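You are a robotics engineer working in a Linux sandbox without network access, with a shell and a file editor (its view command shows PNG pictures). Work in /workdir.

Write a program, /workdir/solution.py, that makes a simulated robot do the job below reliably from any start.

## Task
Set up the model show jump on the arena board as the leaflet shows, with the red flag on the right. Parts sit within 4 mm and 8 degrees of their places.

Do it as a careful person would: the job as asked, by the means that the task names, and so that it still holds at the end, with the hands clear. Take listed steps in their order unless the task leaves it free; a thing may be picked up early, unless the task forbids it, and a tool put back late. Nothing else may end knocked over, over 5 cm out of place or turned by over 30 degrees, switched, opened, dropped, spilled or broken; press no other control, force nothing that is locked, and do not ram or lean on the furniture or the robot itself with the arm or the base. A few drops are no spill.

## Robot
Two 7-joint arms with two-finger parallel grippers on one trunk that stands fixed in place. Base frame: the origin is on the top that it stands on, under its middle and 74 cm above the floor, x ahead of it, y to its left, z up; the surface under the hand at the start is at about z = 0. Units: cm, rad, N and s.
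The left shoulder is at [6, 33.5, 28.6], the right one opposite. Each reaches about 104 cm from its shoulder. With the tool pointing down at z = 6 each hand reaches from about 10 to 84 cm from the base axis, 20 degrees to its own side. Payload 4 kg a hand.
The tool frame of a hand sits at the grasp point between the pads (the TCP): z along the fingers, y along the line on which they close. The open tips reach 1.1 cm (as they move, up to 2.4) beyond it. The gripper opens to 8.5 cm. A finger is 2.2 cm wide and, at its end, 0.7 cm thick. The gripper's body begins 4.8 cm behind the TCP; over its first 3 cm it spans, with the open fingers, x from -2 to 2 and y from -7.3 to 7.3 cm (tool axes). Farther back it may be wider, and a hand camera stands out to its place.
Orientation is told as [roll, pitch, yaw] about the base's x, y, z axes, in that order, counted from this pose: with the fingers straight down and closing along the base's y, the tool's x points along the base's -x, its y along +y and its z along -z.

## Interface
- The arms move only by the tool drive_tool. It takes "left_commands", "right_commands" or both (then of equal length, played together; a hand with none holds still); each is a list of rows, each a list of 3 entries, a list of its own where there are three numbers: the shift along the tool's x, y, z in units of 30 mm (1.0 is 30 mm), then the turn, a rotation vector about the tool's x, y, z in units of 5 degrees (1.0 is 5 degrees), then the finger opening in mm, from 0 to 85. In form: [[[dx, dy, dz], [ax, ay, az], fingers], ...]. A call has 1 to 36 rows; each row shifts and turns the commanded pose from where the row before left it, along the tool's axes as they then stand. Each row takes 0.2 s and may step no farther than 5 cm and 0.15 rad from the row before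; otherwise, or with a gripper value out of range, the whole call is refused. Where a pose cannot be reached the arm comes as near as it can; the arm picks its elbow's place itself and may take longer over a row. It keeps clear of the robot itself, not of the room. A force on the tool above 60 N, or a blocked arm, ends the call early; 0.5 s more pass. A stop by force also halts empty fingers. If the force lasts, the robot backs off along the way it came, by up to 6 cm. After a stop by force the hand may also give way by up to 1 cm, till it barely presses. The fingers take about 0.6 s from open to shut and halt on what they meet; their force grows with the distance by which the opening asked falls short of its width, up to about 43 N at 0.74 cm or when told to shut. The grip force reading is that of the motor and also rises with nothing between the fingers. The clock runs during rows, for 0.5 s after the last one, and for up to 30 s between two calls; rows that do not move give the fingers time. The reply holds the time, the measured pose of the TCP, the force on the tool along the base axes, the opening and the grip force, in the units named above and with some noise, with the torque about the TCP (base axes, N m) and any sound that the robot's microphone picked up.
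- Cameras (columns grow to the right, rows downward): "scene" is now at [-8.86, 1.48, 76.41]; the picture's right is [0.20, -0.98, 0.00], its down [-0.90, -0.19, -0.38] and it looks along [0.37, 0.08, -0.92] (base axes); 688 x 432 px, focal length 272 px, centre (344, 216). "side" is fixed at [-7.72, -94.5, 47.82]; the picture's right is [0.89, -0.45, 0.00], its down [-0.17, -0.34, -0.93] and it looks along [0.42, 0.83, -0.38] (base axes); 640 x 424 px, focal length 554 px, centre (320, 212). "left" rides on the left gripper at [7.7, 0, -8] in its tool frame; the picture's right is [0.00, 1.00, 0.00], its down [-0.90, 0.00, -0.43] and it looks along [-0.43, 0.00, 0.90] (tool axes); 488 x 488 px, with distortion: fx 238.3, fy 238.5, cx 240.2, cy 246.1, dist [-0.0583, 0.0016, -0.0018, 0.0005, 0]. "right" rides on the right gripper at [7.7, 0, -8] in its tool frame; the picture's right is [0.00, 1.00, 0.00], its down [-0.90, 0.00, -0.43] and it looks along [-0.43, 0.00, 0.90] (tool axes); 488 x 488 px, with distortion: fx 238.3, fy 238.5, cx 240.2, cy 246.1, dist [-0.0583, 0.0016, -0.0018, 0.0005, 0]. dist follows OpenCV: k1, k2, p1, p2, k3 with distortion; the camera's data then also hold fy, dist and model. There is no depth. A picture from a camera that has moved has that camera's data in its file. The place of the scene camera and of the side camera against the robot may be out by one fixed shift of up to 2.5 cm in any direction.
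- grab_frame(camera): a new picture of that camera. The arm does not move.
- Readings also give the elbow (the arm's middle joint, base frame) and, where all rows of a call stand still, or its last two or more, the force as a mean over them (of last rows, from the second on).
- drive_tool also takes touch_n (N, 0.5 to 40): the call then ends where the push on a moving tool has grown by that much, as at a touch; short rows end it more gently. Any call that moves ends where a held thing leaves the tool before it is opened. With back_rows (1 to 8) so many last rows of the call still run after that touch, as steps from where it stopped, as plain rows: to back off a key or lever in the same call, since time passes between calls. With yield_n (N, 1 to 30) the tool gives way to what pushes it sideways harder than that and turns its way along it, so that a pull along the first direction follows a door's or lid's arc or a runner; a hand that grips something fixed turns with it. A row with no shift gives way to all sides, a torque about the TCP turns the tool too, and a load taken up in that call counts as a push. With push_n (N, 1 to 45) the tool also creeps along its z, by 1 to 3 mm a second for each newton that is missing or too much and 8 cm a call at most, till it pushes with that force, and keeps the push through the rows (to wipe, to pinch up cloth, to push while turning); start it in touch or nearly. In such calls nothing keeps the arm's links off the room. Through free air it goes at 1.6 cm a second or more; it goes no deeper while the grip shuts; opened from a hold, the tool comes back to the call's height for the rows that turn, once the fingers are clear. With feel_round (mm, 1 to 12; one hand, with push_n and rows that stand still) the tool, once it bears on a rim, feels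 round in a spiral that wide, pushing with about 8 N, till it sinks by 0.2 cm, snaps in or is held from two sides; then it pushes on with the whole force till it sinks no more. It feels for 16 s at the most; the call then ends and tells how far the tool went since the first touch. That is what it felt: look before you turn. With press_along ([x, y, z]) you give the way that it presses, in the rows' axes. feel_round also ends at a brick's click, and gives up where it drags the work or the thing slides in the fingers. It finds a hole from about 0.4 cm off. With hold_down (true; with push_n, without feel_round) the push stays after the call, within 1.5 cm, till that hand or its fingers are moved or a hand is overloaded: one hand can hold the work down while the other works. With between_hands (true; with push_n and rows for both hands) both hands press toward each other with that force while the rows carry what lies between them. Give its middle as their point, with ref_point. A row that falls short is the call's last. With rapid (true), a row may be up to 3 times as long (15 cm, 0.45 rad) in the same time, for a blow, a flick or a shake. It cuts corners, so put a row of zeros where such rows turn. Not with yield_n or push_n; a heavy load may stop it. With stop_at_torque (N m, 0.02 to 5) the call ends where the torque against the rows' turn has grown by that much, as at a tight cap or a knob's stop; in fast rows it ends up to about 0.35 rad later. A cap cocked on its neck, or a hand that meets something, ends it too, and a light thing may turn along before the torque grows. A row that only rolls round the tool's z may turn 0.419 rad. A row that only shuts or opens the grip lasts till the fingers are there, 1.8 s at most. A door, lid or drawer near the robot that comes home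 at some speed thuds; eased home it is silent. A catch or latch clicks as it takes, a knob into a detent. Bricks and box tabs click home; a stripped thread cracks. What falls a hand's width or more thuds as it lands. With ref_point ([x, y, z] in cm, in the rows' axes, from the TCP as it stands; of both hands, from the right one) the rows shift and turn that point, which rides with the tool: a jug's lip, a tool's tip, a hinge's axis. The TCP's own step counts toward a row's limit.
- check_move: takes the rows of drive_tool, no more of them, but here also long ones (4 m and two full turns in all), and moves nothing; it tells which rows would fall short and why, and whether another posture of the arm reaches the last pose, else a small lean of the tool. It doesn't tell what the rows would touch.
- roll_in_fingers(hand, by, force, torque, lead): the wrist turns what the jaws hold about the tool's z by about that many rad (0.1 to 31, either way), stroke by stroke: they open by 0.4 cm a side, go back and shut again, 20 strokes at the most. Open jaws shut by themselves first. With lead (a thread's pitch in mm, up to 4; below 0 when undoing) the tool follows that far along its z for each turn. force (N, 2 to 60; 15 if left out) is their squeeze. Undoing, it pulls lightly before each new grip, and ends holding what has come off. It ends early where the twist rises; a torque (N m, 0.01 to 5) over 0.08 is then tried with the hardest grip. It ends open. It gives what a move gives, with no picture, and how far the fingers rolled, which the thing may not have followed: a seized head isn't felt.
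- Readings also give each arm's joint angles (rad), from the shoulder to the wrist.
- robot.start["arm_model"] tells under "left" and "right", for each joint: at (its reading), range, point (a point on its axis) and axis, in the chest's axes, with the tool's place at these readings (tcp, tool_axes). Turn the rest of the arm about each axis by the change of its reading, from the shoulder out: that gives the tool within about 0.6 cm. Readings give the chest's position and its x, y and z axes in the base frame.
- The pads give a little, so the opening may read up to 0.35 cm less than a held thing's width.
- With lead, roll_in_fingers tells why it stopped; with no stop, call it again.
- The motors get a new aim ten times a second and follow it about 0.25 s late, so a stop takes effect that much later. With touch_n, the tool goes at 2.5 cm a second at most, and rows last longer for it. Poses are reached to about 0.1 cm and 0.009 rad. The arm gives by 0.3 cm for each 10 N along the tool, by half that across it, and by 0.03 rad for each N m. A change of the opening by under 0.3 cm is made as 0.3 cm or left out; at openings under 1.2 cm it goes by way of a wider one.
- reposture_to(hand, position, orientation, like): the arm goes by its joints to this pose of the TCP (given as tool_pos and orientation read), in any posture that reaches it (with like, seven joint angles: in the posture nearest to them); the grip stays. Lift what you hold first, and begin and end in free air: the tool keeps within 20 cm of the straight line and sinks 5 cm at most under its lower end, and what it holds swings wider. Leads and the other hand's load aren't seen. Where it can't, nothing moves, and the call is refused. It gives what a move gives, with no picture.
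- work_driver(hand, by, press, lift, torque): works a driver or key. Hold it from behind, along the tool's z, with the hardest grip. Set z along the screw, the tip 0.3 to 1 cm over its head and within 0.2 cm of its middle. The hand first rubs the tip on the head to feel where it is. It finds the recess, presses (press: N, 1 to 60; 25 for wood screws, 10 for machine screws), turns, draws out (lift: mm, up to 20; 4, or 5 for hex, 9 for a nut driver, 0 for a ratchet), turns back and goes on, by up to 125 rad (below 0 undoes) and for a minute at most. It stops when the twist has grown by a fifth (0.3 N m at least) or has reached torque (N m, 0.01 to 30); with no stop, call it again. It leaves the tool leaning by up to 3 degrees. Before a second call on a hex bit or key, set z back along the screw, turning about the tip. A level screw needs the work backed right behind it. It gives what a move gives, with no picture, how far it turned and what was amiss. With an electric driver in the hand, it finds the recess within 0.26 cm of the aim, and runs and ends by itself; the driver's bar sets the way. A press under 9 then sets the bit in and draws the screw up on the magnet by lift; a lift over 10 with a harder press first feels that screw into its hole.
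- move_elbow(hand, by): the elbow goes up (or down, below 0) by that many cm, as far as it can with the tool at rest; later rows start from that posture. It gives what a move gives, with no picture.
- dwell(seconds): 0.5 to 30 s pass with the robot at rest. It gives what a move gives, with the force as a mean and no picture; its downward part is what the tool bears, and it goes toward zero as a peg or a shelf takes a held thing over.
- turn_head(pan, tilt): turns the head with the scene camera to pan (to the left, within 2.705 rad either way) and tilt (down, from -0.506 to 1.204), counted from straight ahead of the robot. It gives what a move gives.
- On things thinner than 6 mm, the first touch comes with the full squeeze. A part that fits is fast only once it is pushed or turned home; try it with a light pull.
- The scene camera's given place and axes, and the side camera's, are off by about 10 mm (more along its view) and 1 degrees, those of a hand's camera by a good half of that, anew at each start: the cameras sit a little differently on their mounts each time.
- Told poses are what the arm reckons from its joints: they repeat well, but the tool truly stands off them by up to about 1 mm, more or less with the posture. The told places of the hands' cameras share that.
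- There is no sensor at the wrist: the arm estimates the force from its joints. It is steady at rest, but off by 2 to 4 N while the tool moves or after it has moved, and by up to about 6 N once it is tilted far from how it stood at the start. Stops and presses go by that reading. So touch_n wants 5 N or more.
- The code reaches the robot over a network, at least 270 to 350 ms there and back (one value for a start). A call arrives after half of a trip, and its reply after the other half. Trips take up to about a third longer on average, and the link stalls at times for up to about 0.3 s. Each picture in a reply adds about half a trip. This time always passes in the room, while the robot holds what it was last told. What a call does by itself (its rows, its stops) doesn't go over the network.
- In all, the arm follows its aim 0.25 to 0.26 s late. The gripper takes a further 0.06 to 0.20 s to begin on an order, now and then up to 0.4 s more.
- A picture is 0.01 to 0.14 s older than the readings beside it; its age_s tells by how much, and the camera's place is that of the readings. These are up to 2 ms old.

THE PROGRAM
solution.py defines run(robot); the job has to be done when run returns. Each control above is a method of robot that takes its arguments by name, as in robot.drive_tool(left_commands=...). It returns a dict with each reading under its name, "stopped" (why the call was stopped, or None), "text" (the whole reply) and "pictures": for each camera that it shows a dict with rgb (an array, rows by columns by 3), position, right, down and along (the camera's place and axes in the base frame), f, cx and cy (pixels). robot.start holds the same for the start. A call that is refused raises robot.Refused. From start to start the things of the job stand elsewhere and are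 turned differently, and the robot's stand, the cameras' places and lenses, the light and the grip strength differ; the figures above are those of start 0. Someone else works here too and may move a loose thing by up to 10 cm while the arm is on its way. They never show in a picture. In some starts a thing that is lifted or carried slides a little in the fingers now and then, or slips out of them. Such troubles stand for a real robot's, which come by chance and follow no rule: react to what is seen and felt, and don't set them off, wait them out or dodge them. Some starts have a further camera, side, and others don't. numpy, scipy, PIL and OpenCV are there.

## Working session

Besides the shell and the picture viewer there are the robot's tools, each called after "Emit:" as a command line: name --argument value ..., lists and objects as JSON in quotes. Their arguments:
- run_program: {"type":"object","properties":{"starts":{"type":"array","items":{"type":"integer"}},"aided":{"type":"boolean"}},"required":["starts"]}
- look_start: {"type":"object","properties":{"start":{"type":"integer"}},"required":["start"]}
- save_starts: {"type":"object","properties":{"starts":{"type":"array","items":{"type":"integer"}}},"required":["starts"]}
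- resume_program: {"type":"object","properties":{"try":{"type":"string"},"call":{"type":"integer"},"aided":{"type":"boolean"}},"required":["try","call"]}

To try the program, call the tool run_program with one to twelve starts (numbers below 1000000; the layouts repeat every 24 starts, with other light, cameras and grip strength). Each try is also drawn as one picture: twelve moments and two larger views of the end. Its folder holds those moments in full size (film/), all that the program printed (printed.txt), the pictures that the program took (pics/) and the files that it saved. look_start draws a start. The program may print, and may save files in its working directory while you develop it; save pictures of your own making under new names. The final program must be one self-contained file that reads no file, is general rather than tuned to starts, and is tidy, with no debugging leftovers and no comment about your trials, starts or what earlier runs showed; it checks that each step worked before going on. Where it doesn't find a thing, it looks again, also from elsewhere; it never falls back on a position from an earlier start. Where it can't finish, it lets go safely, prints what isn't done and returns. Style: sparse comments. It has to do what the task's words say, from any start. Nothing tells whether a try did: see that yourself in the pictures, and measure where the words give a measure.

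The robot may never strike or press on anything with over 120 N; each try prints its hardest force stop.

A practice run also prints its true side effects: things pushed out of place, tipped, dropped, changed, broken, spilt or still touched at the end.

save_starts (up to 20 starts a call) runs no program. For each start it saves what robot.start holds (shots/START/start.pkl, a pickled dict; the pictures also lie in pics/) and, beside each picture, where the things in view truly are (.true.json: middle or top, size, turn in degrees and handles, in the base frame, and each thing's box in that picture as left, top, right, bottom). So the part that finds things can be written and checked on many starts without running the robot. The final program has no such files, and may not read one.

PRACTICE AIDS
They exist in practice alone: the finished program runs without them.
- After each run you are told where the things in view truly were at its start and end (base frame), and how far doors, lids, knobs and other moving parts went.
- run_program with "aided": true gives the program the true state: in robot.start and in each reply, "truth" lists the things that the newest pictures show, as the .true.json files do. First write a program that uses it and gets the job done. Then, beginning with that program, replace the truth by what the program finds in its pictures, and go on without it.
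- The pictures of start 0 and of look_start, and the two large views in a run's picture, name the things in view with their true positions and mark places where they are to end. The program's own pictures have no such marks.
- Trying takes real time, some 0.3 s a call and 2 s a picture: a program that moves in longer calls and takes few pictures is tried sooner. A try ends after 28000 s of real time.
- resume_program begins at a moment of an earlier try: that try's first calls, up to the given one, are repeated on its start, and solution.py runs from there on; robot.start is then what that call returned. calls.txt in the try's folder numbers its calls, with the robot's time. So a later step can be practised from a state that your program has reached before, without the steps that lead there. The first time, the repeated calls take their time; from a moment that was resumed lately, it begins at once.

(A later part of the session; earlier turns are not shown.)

```bash
cd /workdir && cat src/60_motion.py src/30_fit.py
```

```text
# ---------------------------------------------------------------- moving an arm

SWINGS = np.array([0, 0.4, -0.4, 0.8, -0.8])
OVER_LOW_PARTS, OVER_ALL_PARTS = 8.0, 19.0


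def line(A, B, step):
    count = int(max(1, np.ceil(apart(A, B) / step), np.ceil(angle(A, B) / 0.12)))
    return [between(A, B, (i + 1) / count) for i in range(count)]


def lowest(solid):
    return solid.corners()[..., 2].min()


def swept(solid, poses):
    return join([solid.at(T) for T in poses])


class Space:
    """What an arm keeps clear of: the things on the bench, fixtures with their margins, and on its way a floor."""

    def __init__(self, kin, things, fixtures, floor):
        self.kin, self.things, self.fixtures, self.floor = kin, things, fixtures, floor
        self.column = fixtures + kin.base.grown(0.8)

    def arm_gap(self, q):
        """The least room that the links have at rows of joint angles, beyond what they should."""
        ends, t = self.kin.bones(q), np.linspace(0, 1, 10)[:, None]
        points = ends[:, :-1, None] * (1 - t) + ends[:, 1:, None] * t
        radii = np.broadcast_to(LINK_RADII[:, None], points.shape[:-1]).ravel()
        tools = self.kin.chain(q)[0]
        upper_arm = (points[:, 0] - tools[:, None, :3, 3]) @ tools[:, :3, :3]
        points = points.reshape(-1, 3)
        return min((self.fixtures.distance(points) - radii).min(), (self.things.distance(points) - radii).min() - 2,
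                   (points[:, 2] - radii).min() - 3, HAND_BODY.distance(upper_arm.reshape(-1, 3)).min() - LINK_RADII[0] - 1)

    def arm_fits(self, q, room, slack=0.0):
        return self.kin.room(q).min() >= room and self.arm_gap(q) >= slack

    def postures(self, poses):
        """Joint angles that reach all the poses, for each swing of the elbow that does; the best first."""
        q, room = self.kin.solve(np.tile(poses, (len(SWINGS), 1, 1)), np.repeat(SWINGS, len(poses)))
        q, room = q.reshape(len(SWINGS), -1, 7), room.reshape(len(SWINGS), -1).min(1)
        costs = 0.5 * np.abs(SWINGS) + 4 * np.maximum(0.4 - room, 0)
        for i in np.argsort(costs):
            if room[i] > 0.12 and np.ptp(q[i], axis=0).max() < 1.6 and self.arm_fits(q[i], 0.12):
                yield q[i], costs[i]

    def joint_line(self, stops, step):
        rows = []
        for a, b in zip(stops, stops[1:]):
            tools = self.kin.chain(np.linspace(a, b, 9))[0]
            count = max(max(apart(A, B) / step, angle(A, B) / 0.125) for A, B in zip(tools, tools[1:]))
            rows.append(np.linspace(a, b, 2 + int(max(8 * count, np.abs(b - a).max() / 0.14)))[1:])
        return np.vstack(rows)

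    def route(self, q, start, q_goal, goal, solid, step):
        """A way up, across and down: the poses of each leg, and the joint angles across."""
        rng = np.random.default_rng(0)
        slack = min(0, solid.at(start).gap(self.column, 0), self.arm_gap(q[None])) - 0.1

        def rise(q, T, height, margin):
            lift = height - lowest(solid.at(T))
            if lift < 0.3:
                return [], q, T
            poses = line(T, shifted(T, lift * Z), step)
            rows, hands = self.kin.follow(q, poses), swept(solid, poses)
            if hands.gap(self.column, 0) >= slack and hands.gap(self.things, 1) >= margin and self.arm_fits(rows, 0.03, slack):
                return poses, rows[-1], poses[-1]

        levels = [(rise(q, start, h, -np.inf), rise(q_goal, goal, h, 0.5)) for h in np.arange(self.floor + 1, 36, 3)]
        ups, downs = ([end for end in ends if end] for ends in zip(*levels))
        levels = [level for level in levels if all(level)]
        for attempt in range(400 if ups and downs else 0):
            if attempt < len(levels):
                (up, a, _), (down, b, _) = levels[attempt]
                stops = [a, b]
            else:
                (up, a, _), (down, b, _) = ups[rng.integers(len(ups))], downs[rng.integers(len(downs))]
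                spread = np.array([1, 0.7, 0.7, 1, 1, 1, 2]) * (0.15 + attempt / 600)
                shares = np.sort(rng.uniform(0.1, 0.9, 1 + attempt % 2))
                stops = [a] + [a + t * (b - a) + rng.normal(0, spread) for t in shares] + [b]
            rows = self.joint_line(stops, step)
            across = self.kin.chain(rows)[0]
            if across[:, 2, 2].max() > max(-0.7, start[2, 2], goal[2, 2]) + 0.1:
                continue
            hands = swept(solid, across)
            if (lowest(hands) > self.floor and hands.gap(self.things, 2) >= 2
                    and hands.gap(self.column, 0) >= slack and self.arm_fits(rows, 0.03, slack)):
                across[-1] = down[-1] if down else goal
                return up, list(across), (down[-2::-1] + [goal]) if down else [], rows
        return None


class Arm:
    """One arm: what it was last told, what it reads and what it holds."""

    def __init__(self, robot, name):
        start = robot.start
        self.robot, self.name = robot, name
        self.kin = Kinematics(start['arm_model'][name], pose(start['chest position'], np.array(start['chest axes']).T))
        self.read(start)
        self.aim, self.opening, self.mount = self.tool, min(self.width, 8.5), np.eye(4)
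        self.load = self.hold = self.rest = None

    def read(self, reply):
        R = Rotation.from_euler('xyz', reply[self.name + '_orientation']).as_matrix() @ DOWN
        self.tool = pose(reply[self.name + '_tool_pos'], R)
        self.q = np.array(reply[self.name + '_joint angles'])
        self.width = reply[self.name + '_grip_width']
        self.force = np.array(reply[self.name + '_contact_force'])

    def body(self):
        return join([self.kin.base, self.kin.links(self.q), hand_solid(self.width).at(self.tool)])

    def carried(self):
        hand = hand_solid(self.width)
        return hand + self.load.kind.solid.at(self.hold) if self.load else hand

    def call(self, control, **arguments):
        try:
            reply = getattr(self.robot, control)(**arguments)
        except self.robot.Refused as refusal:
            raise Trouble(f'{control} was refused: {refusal}')
        self.read(reply)
        if reply['stopped']:
            self.aim = pose(self.tool[:3, 3], self.aim[:3, :3])
        if apart(self.aim, self.tool) > 0.25 or angle(self.aim, self.tool) > rad(0.8):
            self.aim = self.tool
        if self.load and self.width < self.opening + 0.25:
            raise Trouble(f'the {self.load.kind.name} slipped out of the fingers')
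        return reply['stopped']

    def drive(self, poses, **options):
        """Runs rows through the poses; tells whether a touch ended them."""
        for i in range(0, len(poses), 36):
            batch = poses[i:i + 36]
            steps = [inv(A) @ B for A, B in zip([self.aim] + batch, batch)]
            rows = [[(S[:3, 3] / 3).tolist(), (rotvec(S[:3, :3]) / rad(5)).tolist(), float(10 * self.opening)] for S in steps]
            self.aim = batch[-1]
            stopped = self.call('drive_tool', **{self.name + '_commands': rows}, **options)
            if stopped and options:
                return True
            if stopped:
                raise Trouble(f'the {self.name} arm {stopped}')
            if not options and (apart(self.tool, batch[-1]) > 1 or angle(self.tool, batch[-1]) > rad(4)):
                raise Trouble(f'the {self.name} arm fell short')
        return False

    def move(self, T, step=3.0, **options):
        return self.drive(line(self.aim, T, step), **options)

    def move_exactly(self, T, seat):
        """Moves by what the readings say is missing, till the seat's points (tool frame) stand within 0.4 mm."""
        for attempt in range(7):
            off = place(self.tool, seat) - place(T, seat)
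            if np.abs(off[:, :2]).max() < 0.04 + 0.01 * attempt and np.abs(off[:, 2]).max() < 0.25:
                return
            self.move(self.aim @ between(np.eye(4), inv(self.tool) @ T, 0.7 if attempt else 1.0), 1.0)

    def set_fingers(self, opening):
        self.opening = float(np.clip(opening, 0, 8.5))
        self.drive([self.aim] * 3)

    def reposture(self, T, like):
        self.aim = T
        turn = Rotation.from_matrix(T[:3, :3] @ DOWN).as_euler('xyz')
        stopped = self.call('reposture_to', hand=self.name, position=T[:3, 3].tolist(), orientation=turn.tolist(),
                            like=like.tolist())
        if stopped:
            raise Trouble(f'the {self.name} arm {stopped}')

    def travel(self, goal, space, onward=()):
        """Goes to a pose by a clear way, arriving in a posture that can go on to the onward poses."""
        solid, step = self.carried(), 3.2 if self.load else 4.5
        for q, _ in itertools.islice(space.postures(np.array([goal, *onward])), 2):
            way = space.route(self.q, self.aim, q[0], goal, solid, step)
            if way:
                break
        else:
            raise Trouble(f'no clear way for the {self.name} arm')
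        up, across, down, rows = way
        poses = up + up[-1:] + across + (across[-1:] if down else []) + down
        ahead = [T for A, B in zip([goal, *onward], onward) for T in line(A, B, 3)]
        tracked = self.kin.follow(self.q, poses + ahead)
        slack = min(0, space.arm_gap(self.q[None])) - 0.1
        room = min(0.1, self.kin.room(self.q[None])[0] - 0.03)
        if abs(tracked[-1, 2]) < 1.1 and space.arm_fits(tracked, room, slack):
            self.drive(poses)
            return
        self.drive(up)
        for i in list(range(5, len(rows) - 2, 6)) + [len(rows) - 1]:
            self.reposture(across[i], rows[i])
        self.drive(down)


# ---------------------------------------------------------------- pictures and edge fitting

def nudge(x):
    return pose(x[:3], spin(x[3:6]))


class View:
    """A picture with its camera: told is the pose as given, T the pose as calibrated."""

    def __init__(self, picture, mount=np.eye(4)):
        axes = np.column_stack([picture[key] for key in ('right', 'down', 'along')])
        self.told = pose(picture['position'], Rotation.from_matrix(axes).as_matrix())
        self.T = self.told @ mount
        self.f = np.array([picture['f'], picture.get('fy', picture['f'])], float)
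        self.centre = np.array([picture['cx'], picture['cy']], float)
        self.dist = np.array(picture.get('dist', np.zeros(5)), float)
        self.rgb = np.ascontiguousarray(picture['rgb'][..., :3], dtype=np.float32)
        self.size = np.array(self.rgb.shape[1::-1])
        self.tone = cv2.GaussianBlur(self.rgb, (0, 0), 0.6)
        self.robot = None

    @property
    def eye(self):
        return self.T[:3, 3]

    def pixels(self, p):
        """Pixels of points given in the camera's frame."""
        k1, k2, p1, p2, k3 = self.dist
        depth = np.maximum(p[..., 2], 0.1 * np.hypot(p[..., 0], p[..., 1]) + 1e-3)
        x, y = p[..., 0] / depth, p[..., 1] / depth
        r = np.minimum(x * x + y * y, 3.0)
        scale = 1 + r * (k1 + r * (k2 + r * k3))
        return np.stack([x * scale + 2 * p1 * x * y + p2 * (r + 2 * x * x),
                         y * scale + p1 * (r + 2 * y * y) + 2 * p2 * x * y], -1) * self.f + self.centre

    def project(self, points):
        return self.pixels(place(inv(self.T), points))

    def inside(self, uv, border=2):
        return ((uv > border) & (uv < self.size - 1 - border)).all(-1)

    def rays(self, uv):
        K = np.array([[self.f[0], 0, self.centre[0]], [0, self.f[1], self.centre[1]], [0, 0, 1]])
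        xy = cv2.undistortPoints(np.reshape(uv, (-1, 1, 2)).astype(float), K, self.dist)[:, 0]
        return np.column_stack([xy, np.ones(len(xy))]) @ self.T[:3, :3].T

    def on_level(self, uv, z):
        """Where the sight lines of pixels meet the level z."""
        way = self.rays(uv)
        return self.eye + way * (z - self.eye[2]) / np.minimum(way[:, 2:], -1e-3)

    def sample(self, image, uv):
        uv = np.asarray(uv, np.float32)
        grid = uv.reshape(len(uv), -1, 2)
        out = cv2.remap(image, grid[..., 0], grid[..., 1], cv2.INTER_LINEAR, borderMode=cv2.BORDER_REPLICATE)
        return out.reshape(uv.shape[:-1] + image.shape[2:])


def outline(x, y, z):
    """The four sides of a level rectangle."""
    c = box(x, y, (z, z)).corners()[0, [0, 2, 6, 4]]
    return np.stack([c, np.roll(c, -1, 0)], 1)


def box_lines(solid):
    pairs = [(i, i + k) for i in range(8) for k in (1, 2, 4) if not i & k]
    return solid.corners()[:, pairs].reshape(-1, 2, 3)


class Shape:
    """What a thing looks like: its solid, points on its creases and paint lines, and round rods."""

    def __init__(self, solid, step, creased=None, lines=(), rods=()):
        self.solid, self.step, self.rods = solid, step, rods
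        p, t = self.spread(box_lines(solid if creased is None else creased))
        side = unit(np.cross(t, np.where(np.abs(t[:, 2:]) > 0.9, X, Z)))
        other = np.cross(t, side)
        filled = sum(solid.holds(p + 0.02 * (a * side + b * other)).astype(int)
                     for a in (1, -1) for b in (1, -1))
        p, t = p[filled % 2 == 1], t[filled % 2 == 1]
        if len(lines):
            p, t = (np.vstack(both) for both in zip((p, t), self.spread(np.array(lines, float))))
        self.points, self.tangents = p, t

    def spread(self, lines):
        p, t = [np.zeros((0, 3))], [np.zeros((0, 3))]
        for a, b in lines:
            length = np.linalg.norm(b - a)
            n = max(1, int(length / self.step))
            p.append(a + np.outer((np.arange(n) + 1) / (n + 1), b - a))
            t.append(np.tile((b - a) / length, (n, 1)))
        return np.vstack(p), np.vstack(t)

    def edges(self, eye):
        """Edge points and their directions that show from an eye in the thing's own frame."""
        lines = []
        for a, b, radius in self.rods:
            a, b = np.array(a, float), np.array(b, float)
            side = radius * unit(np.cross(b - a, eye - a))
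            lines += [(a + side, b + side), (a - side, b - side)]
        p, t = self.spread(lines)
        p, t = np.vstack([self.points, p]), np.vstack([self.tangents, t])
        shows = ~self.solid.hides(eye, p)
        return p[shows], t[shows]


def shown_edges(view, shape, M, blocks):
    """Edge points of a shape at M in the camera's frame, with their pixels and normals."""
    p, t = shape.edges(inv(M)[:3, 3])
    seen = place(M, p)
    uv = view.pixels(seen)
    along = view.pixels(place(M, p + 0.05 * t)) - uv
    keep = view.inside(uv, 4) & (seen[:, 2] > 2)
    keep &= np.linalg.norm(along, axis=1) * seen[:, 2] > 0.01 * view.f[0]
    if blocks is not None and keep.any():
        keep[keep] = ~blocks.hides(np.zeros(3), seen[keep])
    return p[keep], uv[keep], unit(along[keep])[:, ::-1] * [1, -1]


def match_edges(view, shape, M, blocks, reach):
    """Finds the picture's edge across each model edge point, within about reach pixels."""
    p, uv, normal = shown_edges(view, shape, M, blocks)
    if not len(p):
        return SimpleNamespace(p=p, uv=uv, normal=normal, weight=np.zeros(0), off=np.zeros(0), strength=np.zeros(0))
    along = normal[:, ::-1] * [1, -1]
    steps = np.arange(-2 * np.ceil(reach) - 4, 2 * np.ceil(reach) + 5) / 2
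    line = uv[:, None] + steps[:, None] * normal[:, None]
    profile = sum(view.sample(view.tone, line + k * along[:, None]) for k in (-1.2, 0, 1.2)) / 3
    slope = np.linalg.norm(profile[:, 2:] - profile[:, :-2], axis=2)
    slope *= 10 / np.sqrt(profile.mean((1, 2)) + 15)[:, None]
    before, here, after, steps = slope[:, :-2], slope[:, 1:-1], slope[:, 2:], steps[2:-2]
    merit = np.sqrt(here) * ((here >= before) & (here > after)) * np.exp(-(steps / reach) ** 2)
    rows, best = np.arange(len(p)), merit.argmax(1)
    a, b, c = before[rows, best], here[rows, best], after[rows, best]
    off = steps[best] + np.clip(0.25 * (a - c) / np.minimum(a - 2 * b + c, -1e-6), -0.5, 0.5)
    strength = np.where(merit[rows, best] > 0, b, 0)
    weight = np.clip((strength - 4) / 14, 0, 1)
    if reach < 3:
        d = uv[None] - uv[:, None]
        across = np.abs((d * normal[:, None]).sum(2))
        crowd = (np.abs((d * along[:, None]).sum(2)) < 4) & (across > 0.3) & (across < 2.8)
        weight = weight * np.where((crowd & (np.abs(normal @ normal.T) > 0.9)).any(1), 0.15, 1)
    return SimpleNamespace(p=p, uv=uv + off[:, None] * normal, normal=normal, weight=weight, off=off,
                           strength=strength)


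def fit_edges(sights, poses, sigma, reaches):
    """Fits parameters x, with spread sigma about 0, so that the shapes' edges meet the pictures'.

    Each sight is (view, shape, blocking solid or None); poses(x) gives each one's pose in its camera.
    """
    sigma = np.asarray(sigma, float)
    sights = [(v, s, None if b is None else b.at(inv(v.T))) for v, s, b in sights]
    x, H = np.zeros(len(sigma)), np.eye(len(sigma))
    for reach in reaches:
        found = [match_edges(v, s, M, b, reach) for (v, s, b), M in zip(sights, poses(x * sigma))]
        weight = np.concatenate([m.weight for m in found])

        def miss(x):
            return np.concatenate([((v.pixels(place(M, m.p)) - m.uv) * m.normal).sum(1)
                                   for (v, _, _), M, m in zip(sights, poses(x * sigma), found)])

        r = miss(x)
        J = np.column_stack([(miss(x + 1e-4 * e) - r) / 1e-4 for e in np.eye(len(x))])
        step = np.zeros(len(x))
        for _ in range(5):
            w = weight / (1 + ((r + J @ step) / (0.3 * reach)) ** 2) ** 2 / max(1, reach / 2)
            H = J.T @ (w[:, None] * J) + np.eye(len(x))
            step = -np.linalg.solve(H, J.T @ (w * r) + x)
        x += step
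    hits = [(np.abs(m.off) < 0.9) * np.clip((m.strength - 4) / 6, 0, 1) for m in found]
    return SimpleNamespace(x=x * sigma, spread=np.sqrt(np.diag(np.linalg.inv(H))) * sigma, found=found,
                           count=[len(h) for h in hits], score=[h.sum() / max(len(h), 8) for h in hits])
```

```bash
cd /workdir && cat src/50_spot.py
```

```text
# ---------------------------------------------------------------- spotting things by colour and shape

def ramp(x, low, high):
    return np.clip((x - low) / (high - low), 0, 1)


def colour_maps(view, board=None):
    """How well each pixel fits each of COLOURS, judged against the bench's wood."""
    log = np.log(cv2.GaussianBlur(view.rgb, (0, 0), 0.6) + 4)
    u, v, light = log[..., 0] - log[..., 1], log[..., 2] - log[..., 1], log[..., 1]
    wood = (u > 0.08) & (u < 0.42) & (v < -0.2) & (light > 4)
    if not wood.any():
        return np.zeros(wood.shape + (len(COLOURS),), np.float32)
    bench = wood if board is None else wood & ~silhouette(view, board)
    bench = bench if bench.sum() > 2000 else wood
    u, v = u - np.median(u[bench]), v - np.median(v[bench])
    near = [cv2.blur(cv2.blur(a.astype(np.float32), (61, 61)), (61, 61)) for a in (light * wood, wood)]
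    light = light - (near[0] + 0.02 * np.median(light[wood])) / (near[1] + 0.02)
    grey = v - u
    red = ramp(u + 0.3 * v, 0.09, 0.19) * ramp(u, -0.02, 0.08)
    green = ramp(-u - v, 0.06, 0.2) * ramp(-u, 0.08, 0.18) * ramp(-light, 0, 0.2)
    blue = ramp(grey - 0.3 * light, 0.58, 0.76) * ramp(v, 0.3, 0.45)
    pale = ramp(grey + 0.25 * np.maximum(light, 0), 0.22, 0.36)
    white = pale * ramp(light, -0.5, -0.2)
    black = ramp(0.4 * ramp(grey, 0.1, 0.4) - light, 0.5, 0.8) * (1 - red) * (1 - green) * (1 - ramp(grey, 0.6, 0.8))
    wood = (1 - red) * (1 - green) * (1 - pale) * (1 - black)
    board = ramp(-cv2.GaussianBlur(u + 0.25 * v, (0, 0), 1.2), 0.015, 0.04)
    return np.dstack([red, green, blue, white, black, wood * board, wood * (1 - board), wood, 1 - wood]).astype('f')


def silhouette(view, solid):
    mask = np.zeros(view.size[::-1], np.uint8)
    lines = place(inv(view.T), box_lines(solid)).reshape(-1, 12, 2, 3)
    t = np.linspace(0, 1, 12)[:, None, None, None]
    points = (lines[:, :, 0] * (1 - t) + lines[:, :, 1] * t).transpose(1, 0, 2, 3).reshape(len(lines), -1, 3)
    for p, uv in zip(points, view.pixels(points)):
        if (p[:, 2] > 0.5).sum() > 2:
            cv2.fillConvexPoly(mask, cv2.convexHull(np.rint(uv[p[:, 2] > 0.5]).astype(np.int32)), 1)
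    return mask > 0


def agreement(view, kind, poses, colour=None):
    """For each pose, the pixels that the thing would fill, those in clear view and those of the right colour."""
    chosen = slice(None) if colour is None else kind.colours == colour
    M = (inv(view.T) @ np.reshape(poses, (-1, 4, 4))).astype('f')
    turn = M[:, :3, :3].transpose(0, 2, 1)
    p = kind.points[chosen] @ turn + M[:, None, :3, 3]
    facing = -(kind.areas[chosen] @ turn * p).sum(2)
    grazing = 0.15 * np.linalg.norm(kind.areas[chosen], axis=1) * p[..., 2]
    area = facing * (facing > grazing) * view.f[0] ** 2 / np.maximum(p[..., 2], 3) ** 3
    uv = view.pixels(p)
    u, v = np.rint(np.clip(uv, 0, view.size - 1)).astype(int).transpose(2, 0, 1)
    clear = area * (view.inside(uv) & view.clear[v, u] & (p[..., 2] > 3))
    return area.sum(1), clear.sum(1), (clear * view.colours[v, u, kind.colours[chosen]]).sum(1)


def merit(view, kind, poses):
    batches = [agreement(view, kind, poses[i:i + 1500]) for i in range(0, len(poses), 1500)]
    whole, clear, right = np.concatenate(batches, 1)
    return right - 0.45 * clear


def turned(poses, centres, moves):
    """Each pose after each level move (dx, dy, turn about its centre)."""
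    R = turns(Z, moves[:, 2])
    T = np.tile(np.eye(4), (len(poses), len(moves), 1, 1))
    T[..., :3, :3] = R @ poses[:, None, :3, :3]
    T[..., :3, 3] = np.einsum('mij,nj->nmi', R, poses[:, :3, 3] - centres) + centres[:, None] + moves * [1, 1, 0]
    return T


def climb(view, kind, poses, keep, steps):
    """Slides and turns the best few unlike poses until their colours fit best."""
    starts, best = [], poses[np.argsort(-merit(view, kind, poses))[:300]]
    for T in best:
        if len(starts) < keep and all(unlike(kind, T, other, 1.5 * steps[0]) for other in starts):
            starts.append(T)
    poses = np.array(starts)
    moves = np.array(list(itertools.product((0, -1, 1), repeat=3))) * [1, 1, 1.3 / max(kind.radius, 4)]
    for step in steps:
        tried = turned(poses, poses[:, :3, :3] @ kind.middle + poses[:, :3, 3], moves * step)
        merits = merit(view, kind, tried.reshape(-1, 4, 4)).reshape(len(poses), -1)
        poses = tried[np.arange(len(poses)), merits.argmax(1)]
    return poses, merits.max(1)


def unlike(kind, A, B, by):
    """Whether two poses put some corner of the thing farther apart than by."""
    corners = place(A, kind.corners)
    return all(np.abs(corners - place(B @ S, kind.corners)).max() > by for S in kind.alike)


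def settle(view, kind, T, blocks, slack=1.0, lean=0.004, rise=0.1):
    """Fits a thing that rests near T to the picture's edges; gives its pose and how well it fits."""
    middle = place(T, kind.middle)
    scale = view.f[0] / np.linalg.norm(middle - view.eye)

    def moved(x):
        return pose(middle) @ nudge(x) @ pose(-middle) @ T

    sigma = [slack, slack, rise + 10 * lean, lean, lean, 1.5 * slack / max(kind.radius, 4)]
    reaches = np.maximum(np.array([0.7, 0.45, 0.3, 0.15, 0, 0]) * min(slack * scale, 14), [2.5, 2.5, 2, 2, 1.5, 1.5])
    fit = fit_edges([(view, kind.shape, blocks)], lambda x: [inv(view.T) @ moved(x)], sigma, reaches)
    return moved(fit.x), fit.score[0]


def misfits(view, kind, poses, clear):
    """How badly each pose explains the picture, if faces that look the same way have one shade; weighted by size."""
    uv = view.project(np.vstack([place(T, kind.corners) for T in poses]))
    low, high = np.clip(uv.min(0) - 4, 0, view.size - 9), np.clip(uv.max(0) + 4, 8, view.size - 1)
    step = max(np.sqrt((high - low).prod()) / (56 if kind.radius < 4 else 90), 0.4)
    grid = np.stack(np.meshgrid(*(np.arange(a, b, step) for a, b in zip(low, high))), -1)
    ways, faces = view.rays(grid), []
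    for T in poses:
        hit, points, normals = kind.shape.solid.cast(place(inv(T), view.eye), ways @ T[:3, :3])
        faces.append((hit * (1 + np.abs(normals).argmax(1) + 3 * kind.colour_of(points))).reshape(grid.shape[:2]))
    used = cv2.dilate(np.any(faces, 0).astype(np.uint8), np.ones((2 * int(2.5 / step) + 1,) * 2)) > 0
    used &= view.sample(clear.astype('f'), grid) > 0.99
    if used.sum() < 40:
        return np.zeros(len(poses))
    shades, errors = np.log(view.sample(view.tone, grid)[used] + 10), []
    for face in faces:
        A = np.column_stack([cv2.GaussianBlur((face == i).astype('f'), (0, 0), 0.9 / step)[used] for i in np.union1d(face, [0])])
        A = np.column_stack([A, A[:, :1] * (grid[used] - low) / (high - low)])
        rest = shades - A @ np.linalg.lstsq(A, shades, rcond=1e-3)[0]
        errors.append(np.sqrt((rest ** 2).sum(1) + 0.001).mean())
    return np.log(errors) * min(np.sqrt(used.sum() / 900) * step, 1.5)


def differs(A, B):
    return angle(A, B) > 0.8 or apart(A, B) > 3.5


def best_fit(view, kind, poses, blocks, slack, fallen, known=None):
    """The best of some rough poses and their rivals once settled, its edges' fit, and its lead over the rivals.

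    The lead that a known thing has from earlier pictures counts for the poses that agree with it.
    """
    def costs():
        earlier = [known.lead * differs(T, known.T) if known else 0 for T, _ in fits]
        return misfits(view, kind, [T for T, _ in fits], view.clear) + earlier

    lean = 0.03 if fallen else 0.004
    fits = [settle(view, kind, T, blocks, slack, lean) for T in poses]
    fits += [settle(view, kind, T, blocks, 0.3, lean) for T in rivals(kind, fits[costs().argmin()][0], fallen)]
    cost = costs()
    T, edges = fits[cost.argmin()]
    others = [c for c, (F, _) in zip(cost, fits) if all(differs(F, T @ S) for S in kind.alike)]
    return T, edges, min(min(others, default=np.inf) - cost.min(), 1.0)


def looks_right(view, kind, T, shown, edges=0.0):
    """Whether that share of the thing is in clear view with its colours in place; well-fitting edges excuse shade."""
    (whole,), (clear,), (right,) = agreement(view, kind, T)
    needed = np.interp(edges, (0.55, 0.8), (0.66, 0.28))
    if clear < max(shown * whole, 25) or right < needed * clear:
        return False
    parts = [agreement(view, kind, T, colour) for colour in set(kind.colours)]
    return all(good[0] > min(needed, 0.4) * seen[0] - 3 - 0.01 * clear for _, seen, good in parts)


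def level_poses(xs, ys, yaws):
    moves = np.array(list(itertools.product(xs, ys, yaws)), float)
    return turned(np.eye(4)[None], np.zeros((1, 3)), moves)[0]


def bench_grid(step, reach=90):
    span = np.arange(-reach, reach + 1, step)
    grid = np.array(list(itertools.product(span, span, [0.0])))
    return grid[(np.linalg.norm(grid, axis=1) < reach) & (grid[:, 0] > -30)]


def colour_at(view, points, colour):
    """A colour's fit at points; 0 where they are out of clear view."""
    p = place(inv(view.T), points)
    uv = view.pixels(p)
    u, v = np.moveaxis(np.rint(np.clip(uv, 0, view.size - 1)).astype(int), -1, 0)
    clear = view.inside(uv) & view.clear[v, u] & (p[..., 2] > 3)
    return clear if colour is None else clear * view.colours[v, u, COLOURS.index(colour)]


def find_board(view, blocks, rise=0.1, near=None):
    """The board, anywhere or near a pose; rise is the doubt about the camera's height."""
    grid = bench_grid(2.5, 70)
    grid = grid[colour_at(view, grid + BOARD_TOP * Z, 'board') > 0.3]
    if near is not None:
        grid = grid[np.linalg.norm(grid - near[:3, 3], axis=1) < 13]
    poses = [] if near is None else [near]
    if len(grid):
        tried = np.concatenate([pose(p) @ level_poses([0], [0], rad(np.arange(0, 180, 10))) for p in grid])
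        tried, merits = climb(view, BOARD, tried, 3, (1.5, 1.5, 0.8, 0.5))
        poses += list(tried[merits > 0.7 * merits.max()])
    fits = [settle(view, BOARD, T @ S, blocks, 1.5, 0.004 + 0.008 * rise, rise) for T in poses for S in QUARTERS[::2]]
    T, score = max(fits, key=lambda fit: fit[1], default=(None, 0))
    return T if score > 0.5 else None


def fit_mount(views, boards, known=None):
    """How a camera sits off its told pose, and the board's pose, from the board as each view shows it."""
    start = flat(*boards[-1][:2, 3], 0, heading(boards[-1])) if known is None else known
    sigma = np.array([1.0] * 3 + [0.015] * 3 + ([2, 2, 0.03, 0.05] if known is None else [1e-3] * 4))
    corners = BOARD.corners[1::2]

    def poses(x):
        return [inv(view.told @ nudge(x)) @ start @ flat(*x[6:]) for view in views]

    def miss(x):
        off = [place(M, corners) - place(inv(view.T) @ T, corners) for M, view, T in zip(poses(x), views, boards)]
        return np.append(np.ravel(off) / 0.1, x / sigma)

    x = least_squares(miss, np.zeros(10), loss='soft_l1', x_scale=sigma).x
    sights = [(view, BOARD.shape, view.robot) for view in views]
    fit = fit_edges(sights, lambda more: poses(x + more), sigma, [4, 3, 2, 2, 1.5])
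    x = x + fit.x
    for view in views:
        view.T = view.told @ nudge(x)
    board = start @ flat(*x[6:])
    return nudge(x), flat(*board[:2, 3], 0, heading(board))


def best_border(view, poses, outer, inner):
    """The pose with the most pairs of points that have bench wood at the outer and none at the inner."""
    counts = []
    for batch in np.array_split(poses, len(poses) // 3000 + 1):
        a, b = (points @ batch[:, :3, :3].transpose(0, 2, 1) + batch[:, None, :3, 3] for points in (outer, inner))
        counts.append((colour_at(view, a, 'wood') * colour_at(view, b, 'other') - colour_at(view, b, 'wood')).sum(1))
    counts = np.concatenate(counts)
    return poses[counts.argmax()], counts.max()


def find_house(view):
    """The house wall runs along the bench's far edge."""
    poses = level_poses([0], np.arange(30, 110, 1.0), [0])
    poses = np.concatenate([flat(0, 0, 0, rad(turn)) @ poses for turn in range(-170, -9)])
    line = np.outer(np.arange(-110, 111, 2.5), X)
    T, count = best_border(view, poses, line - 1.5 * Y, line + 1.5 * Y)
    return T if count > 6 else None


def find_leaflet(view, house, blocks):
    poses = house @ level_poses(np.arange(-80, 80, 1.5), np.arange(-42, -13, 1.5), rad(np.arange(-30, 31, 3)))
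    up = LEAFLET.solid.R[0, :, 1]
    foot = np.outer(np.arange(-20, 21, 2.5), X)
    sides = [(s * 21.15 * X + t * up, s * 1.5 * X) for s in (1, -1) for t in np.arange(1, 14, 1.5)]
    outer = np.vstack([foot - 2 * Y] + [p + out for p, out in sides])
    inner = np.vstack([foot + 1.2 * up] + [p - out for p, out in sides])
    T, count = best_border(view, poses, outer, inner)
    return settle(view, LEAFLET, settle(view, LEAFLET, T, blocks, 2.5)[0], blocks, 1.0)[0] if count > 8 else None


def spot_parts(view, kinds, levels, allowed, blocks, fallen=()):
    """Parts that account for coloured patches in clear view, as (kind, pose, lead), the largest first."""
    found = []
    for colour in sorted({colour for kind in kinds for colour, _ in kind.marks}):
        mask = (view.colours[..., COLOURS.index(colour)] > 0.5) & view.clear
        _, _, stats, centres = cv2.connectedComponentsWithStats(mask.astype(np.uint8))
        for area, centre in zip(stats[1:, cv2.CC_STAT_AREA], centres[1:]):
            ground = view.on_level(centre, 2.0)[0]
            size = area * (np.linalg.norm(ground - view.eye) / view.f[0]) ** 2
            if area < 4 or not 0.25 < size < 400 or not allowed(ground):
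                continue
            for kind in kinds:
                poses = patch_poses(view, kind, colour, centre, levels(ground), kind in fallen)
                if not len(poses):
                    continue
                whole = agreement(view, kind, poses, COLOURS.index(colour))[0]
                poses = poses[(area < 1.8 * whole + 10) & (area > 0.03 * whole)]
                if len(poses):
                    keep = 10 if kind in fallen else 4
                    poses, merits = climb(view, kind, poses, keep, (1.4, 1.4, 0.7, 0.7, 0.35))
                    if looks_right(view, kind, poses[merits.argmax()], 0.4, 0.7):
                        found.append((merits.max(), kind, poses[merits > 0.7 * merits.max()]))
    parts = []
    for _, kind, poses in sorted(found, key=lambda f: -f[0]):
        shown = 0.8 if kind.radius < 4 else 0.45
        poses = [T for T in poses if looks_right(view, kind, T, shown, 0.7)]
        if poses:
            T, edges, lead = best_fit(view, kind, poses, blocks, 0.7, kind in fallen)
            distinct = kind.radius > 4 or alone(view, kind, T) or (edges > 0.72 and agreement(view, kind, T)[1][0] > 300)
            if edges > 0.4 and distinct and looks_right(view, kind, T, shown, edges):
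                parts.append((kind, T, lead))
                view.clear &= ~silhouette(view, kind.solid.at(T).grown(0.25))
    return parts


def alone(view, kind, T):
    """Whether bare wood lies round a small thing, so that it is no piece of a larger one."""
    solid = kind.solid.at(T)
    ring = silhouette(view, solid.grown(1.3)) & ~silhouette(view, solid.grown(0.5))
    clear = ring & view.clear
    return clear.sum() > 0.6 * ring.sum() and view.colours[clear, COLOURS.index('other')].mean() < 0.16


def rivals(kind, T, fallen):
    """Poses that fill nearly the same outline."""
    if kind in POLE.values():
        return [T @ pose(x * X) for x in (-7, 7)]
    if kind in STANDARD.values() and T[2, 2] > 0.9:
        return [T @ flat(0, 0, 0, turn) for turn in rad([30, -30])]
    long = np.ptp(kind.corners, axis=0).argmax()
    pivot = pose(kind.middle * np.eye(3)[long])
    pivot[2, 3] = kind.middle[2]
    poses = [T]
    for R in Rotation.create_group('O').as_matrix():
        F = T @ pivot @ pose(R=R) @ inv(pivot)
        rests = any(rest[2] @ F[2, :3] > 0.9 for rest in (kind.rests if fallen else UPRIGHT))
        if abs(R[long, long]) > 0.9 and rests and all(angle(F, other @ S) > 0.1 for other in poses for S in kind.alike):
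            poses.append(shifted(F, (place(T, kind.corners)[:, 2].min() - place(F, kind.corners)[:, 2].min()) * Z))
    return poses[1:]


def patch_poses(view, kind, colour, pixel, levels, fallen):
    """Poses that would put one of a kind's marks at a pixel."""
    poses = [np.zeros((0, 4, 4))]
    yaws = np.arange(0, 2 * np.pi, min(0.39, 1.4 / kind.radius))
    for mark in (np.array(at, float) for c, at in kind.marks if c == colour):
        for R, level in itertools.product(kind.rests if fallen else UPRIGHT,
                                          levels + kind.levels if fallen else kind.levels or levels):
            T = kind.resting(R, level)
            at = place(T, mark)
            T = shifted(T, view.on_level(pixel, at[2])[0] - at)
            poses.append(turned(T[None], place(T, mark)[None], np.outer(yaws, Z))[0])
    return np.concatenate(poses)
```

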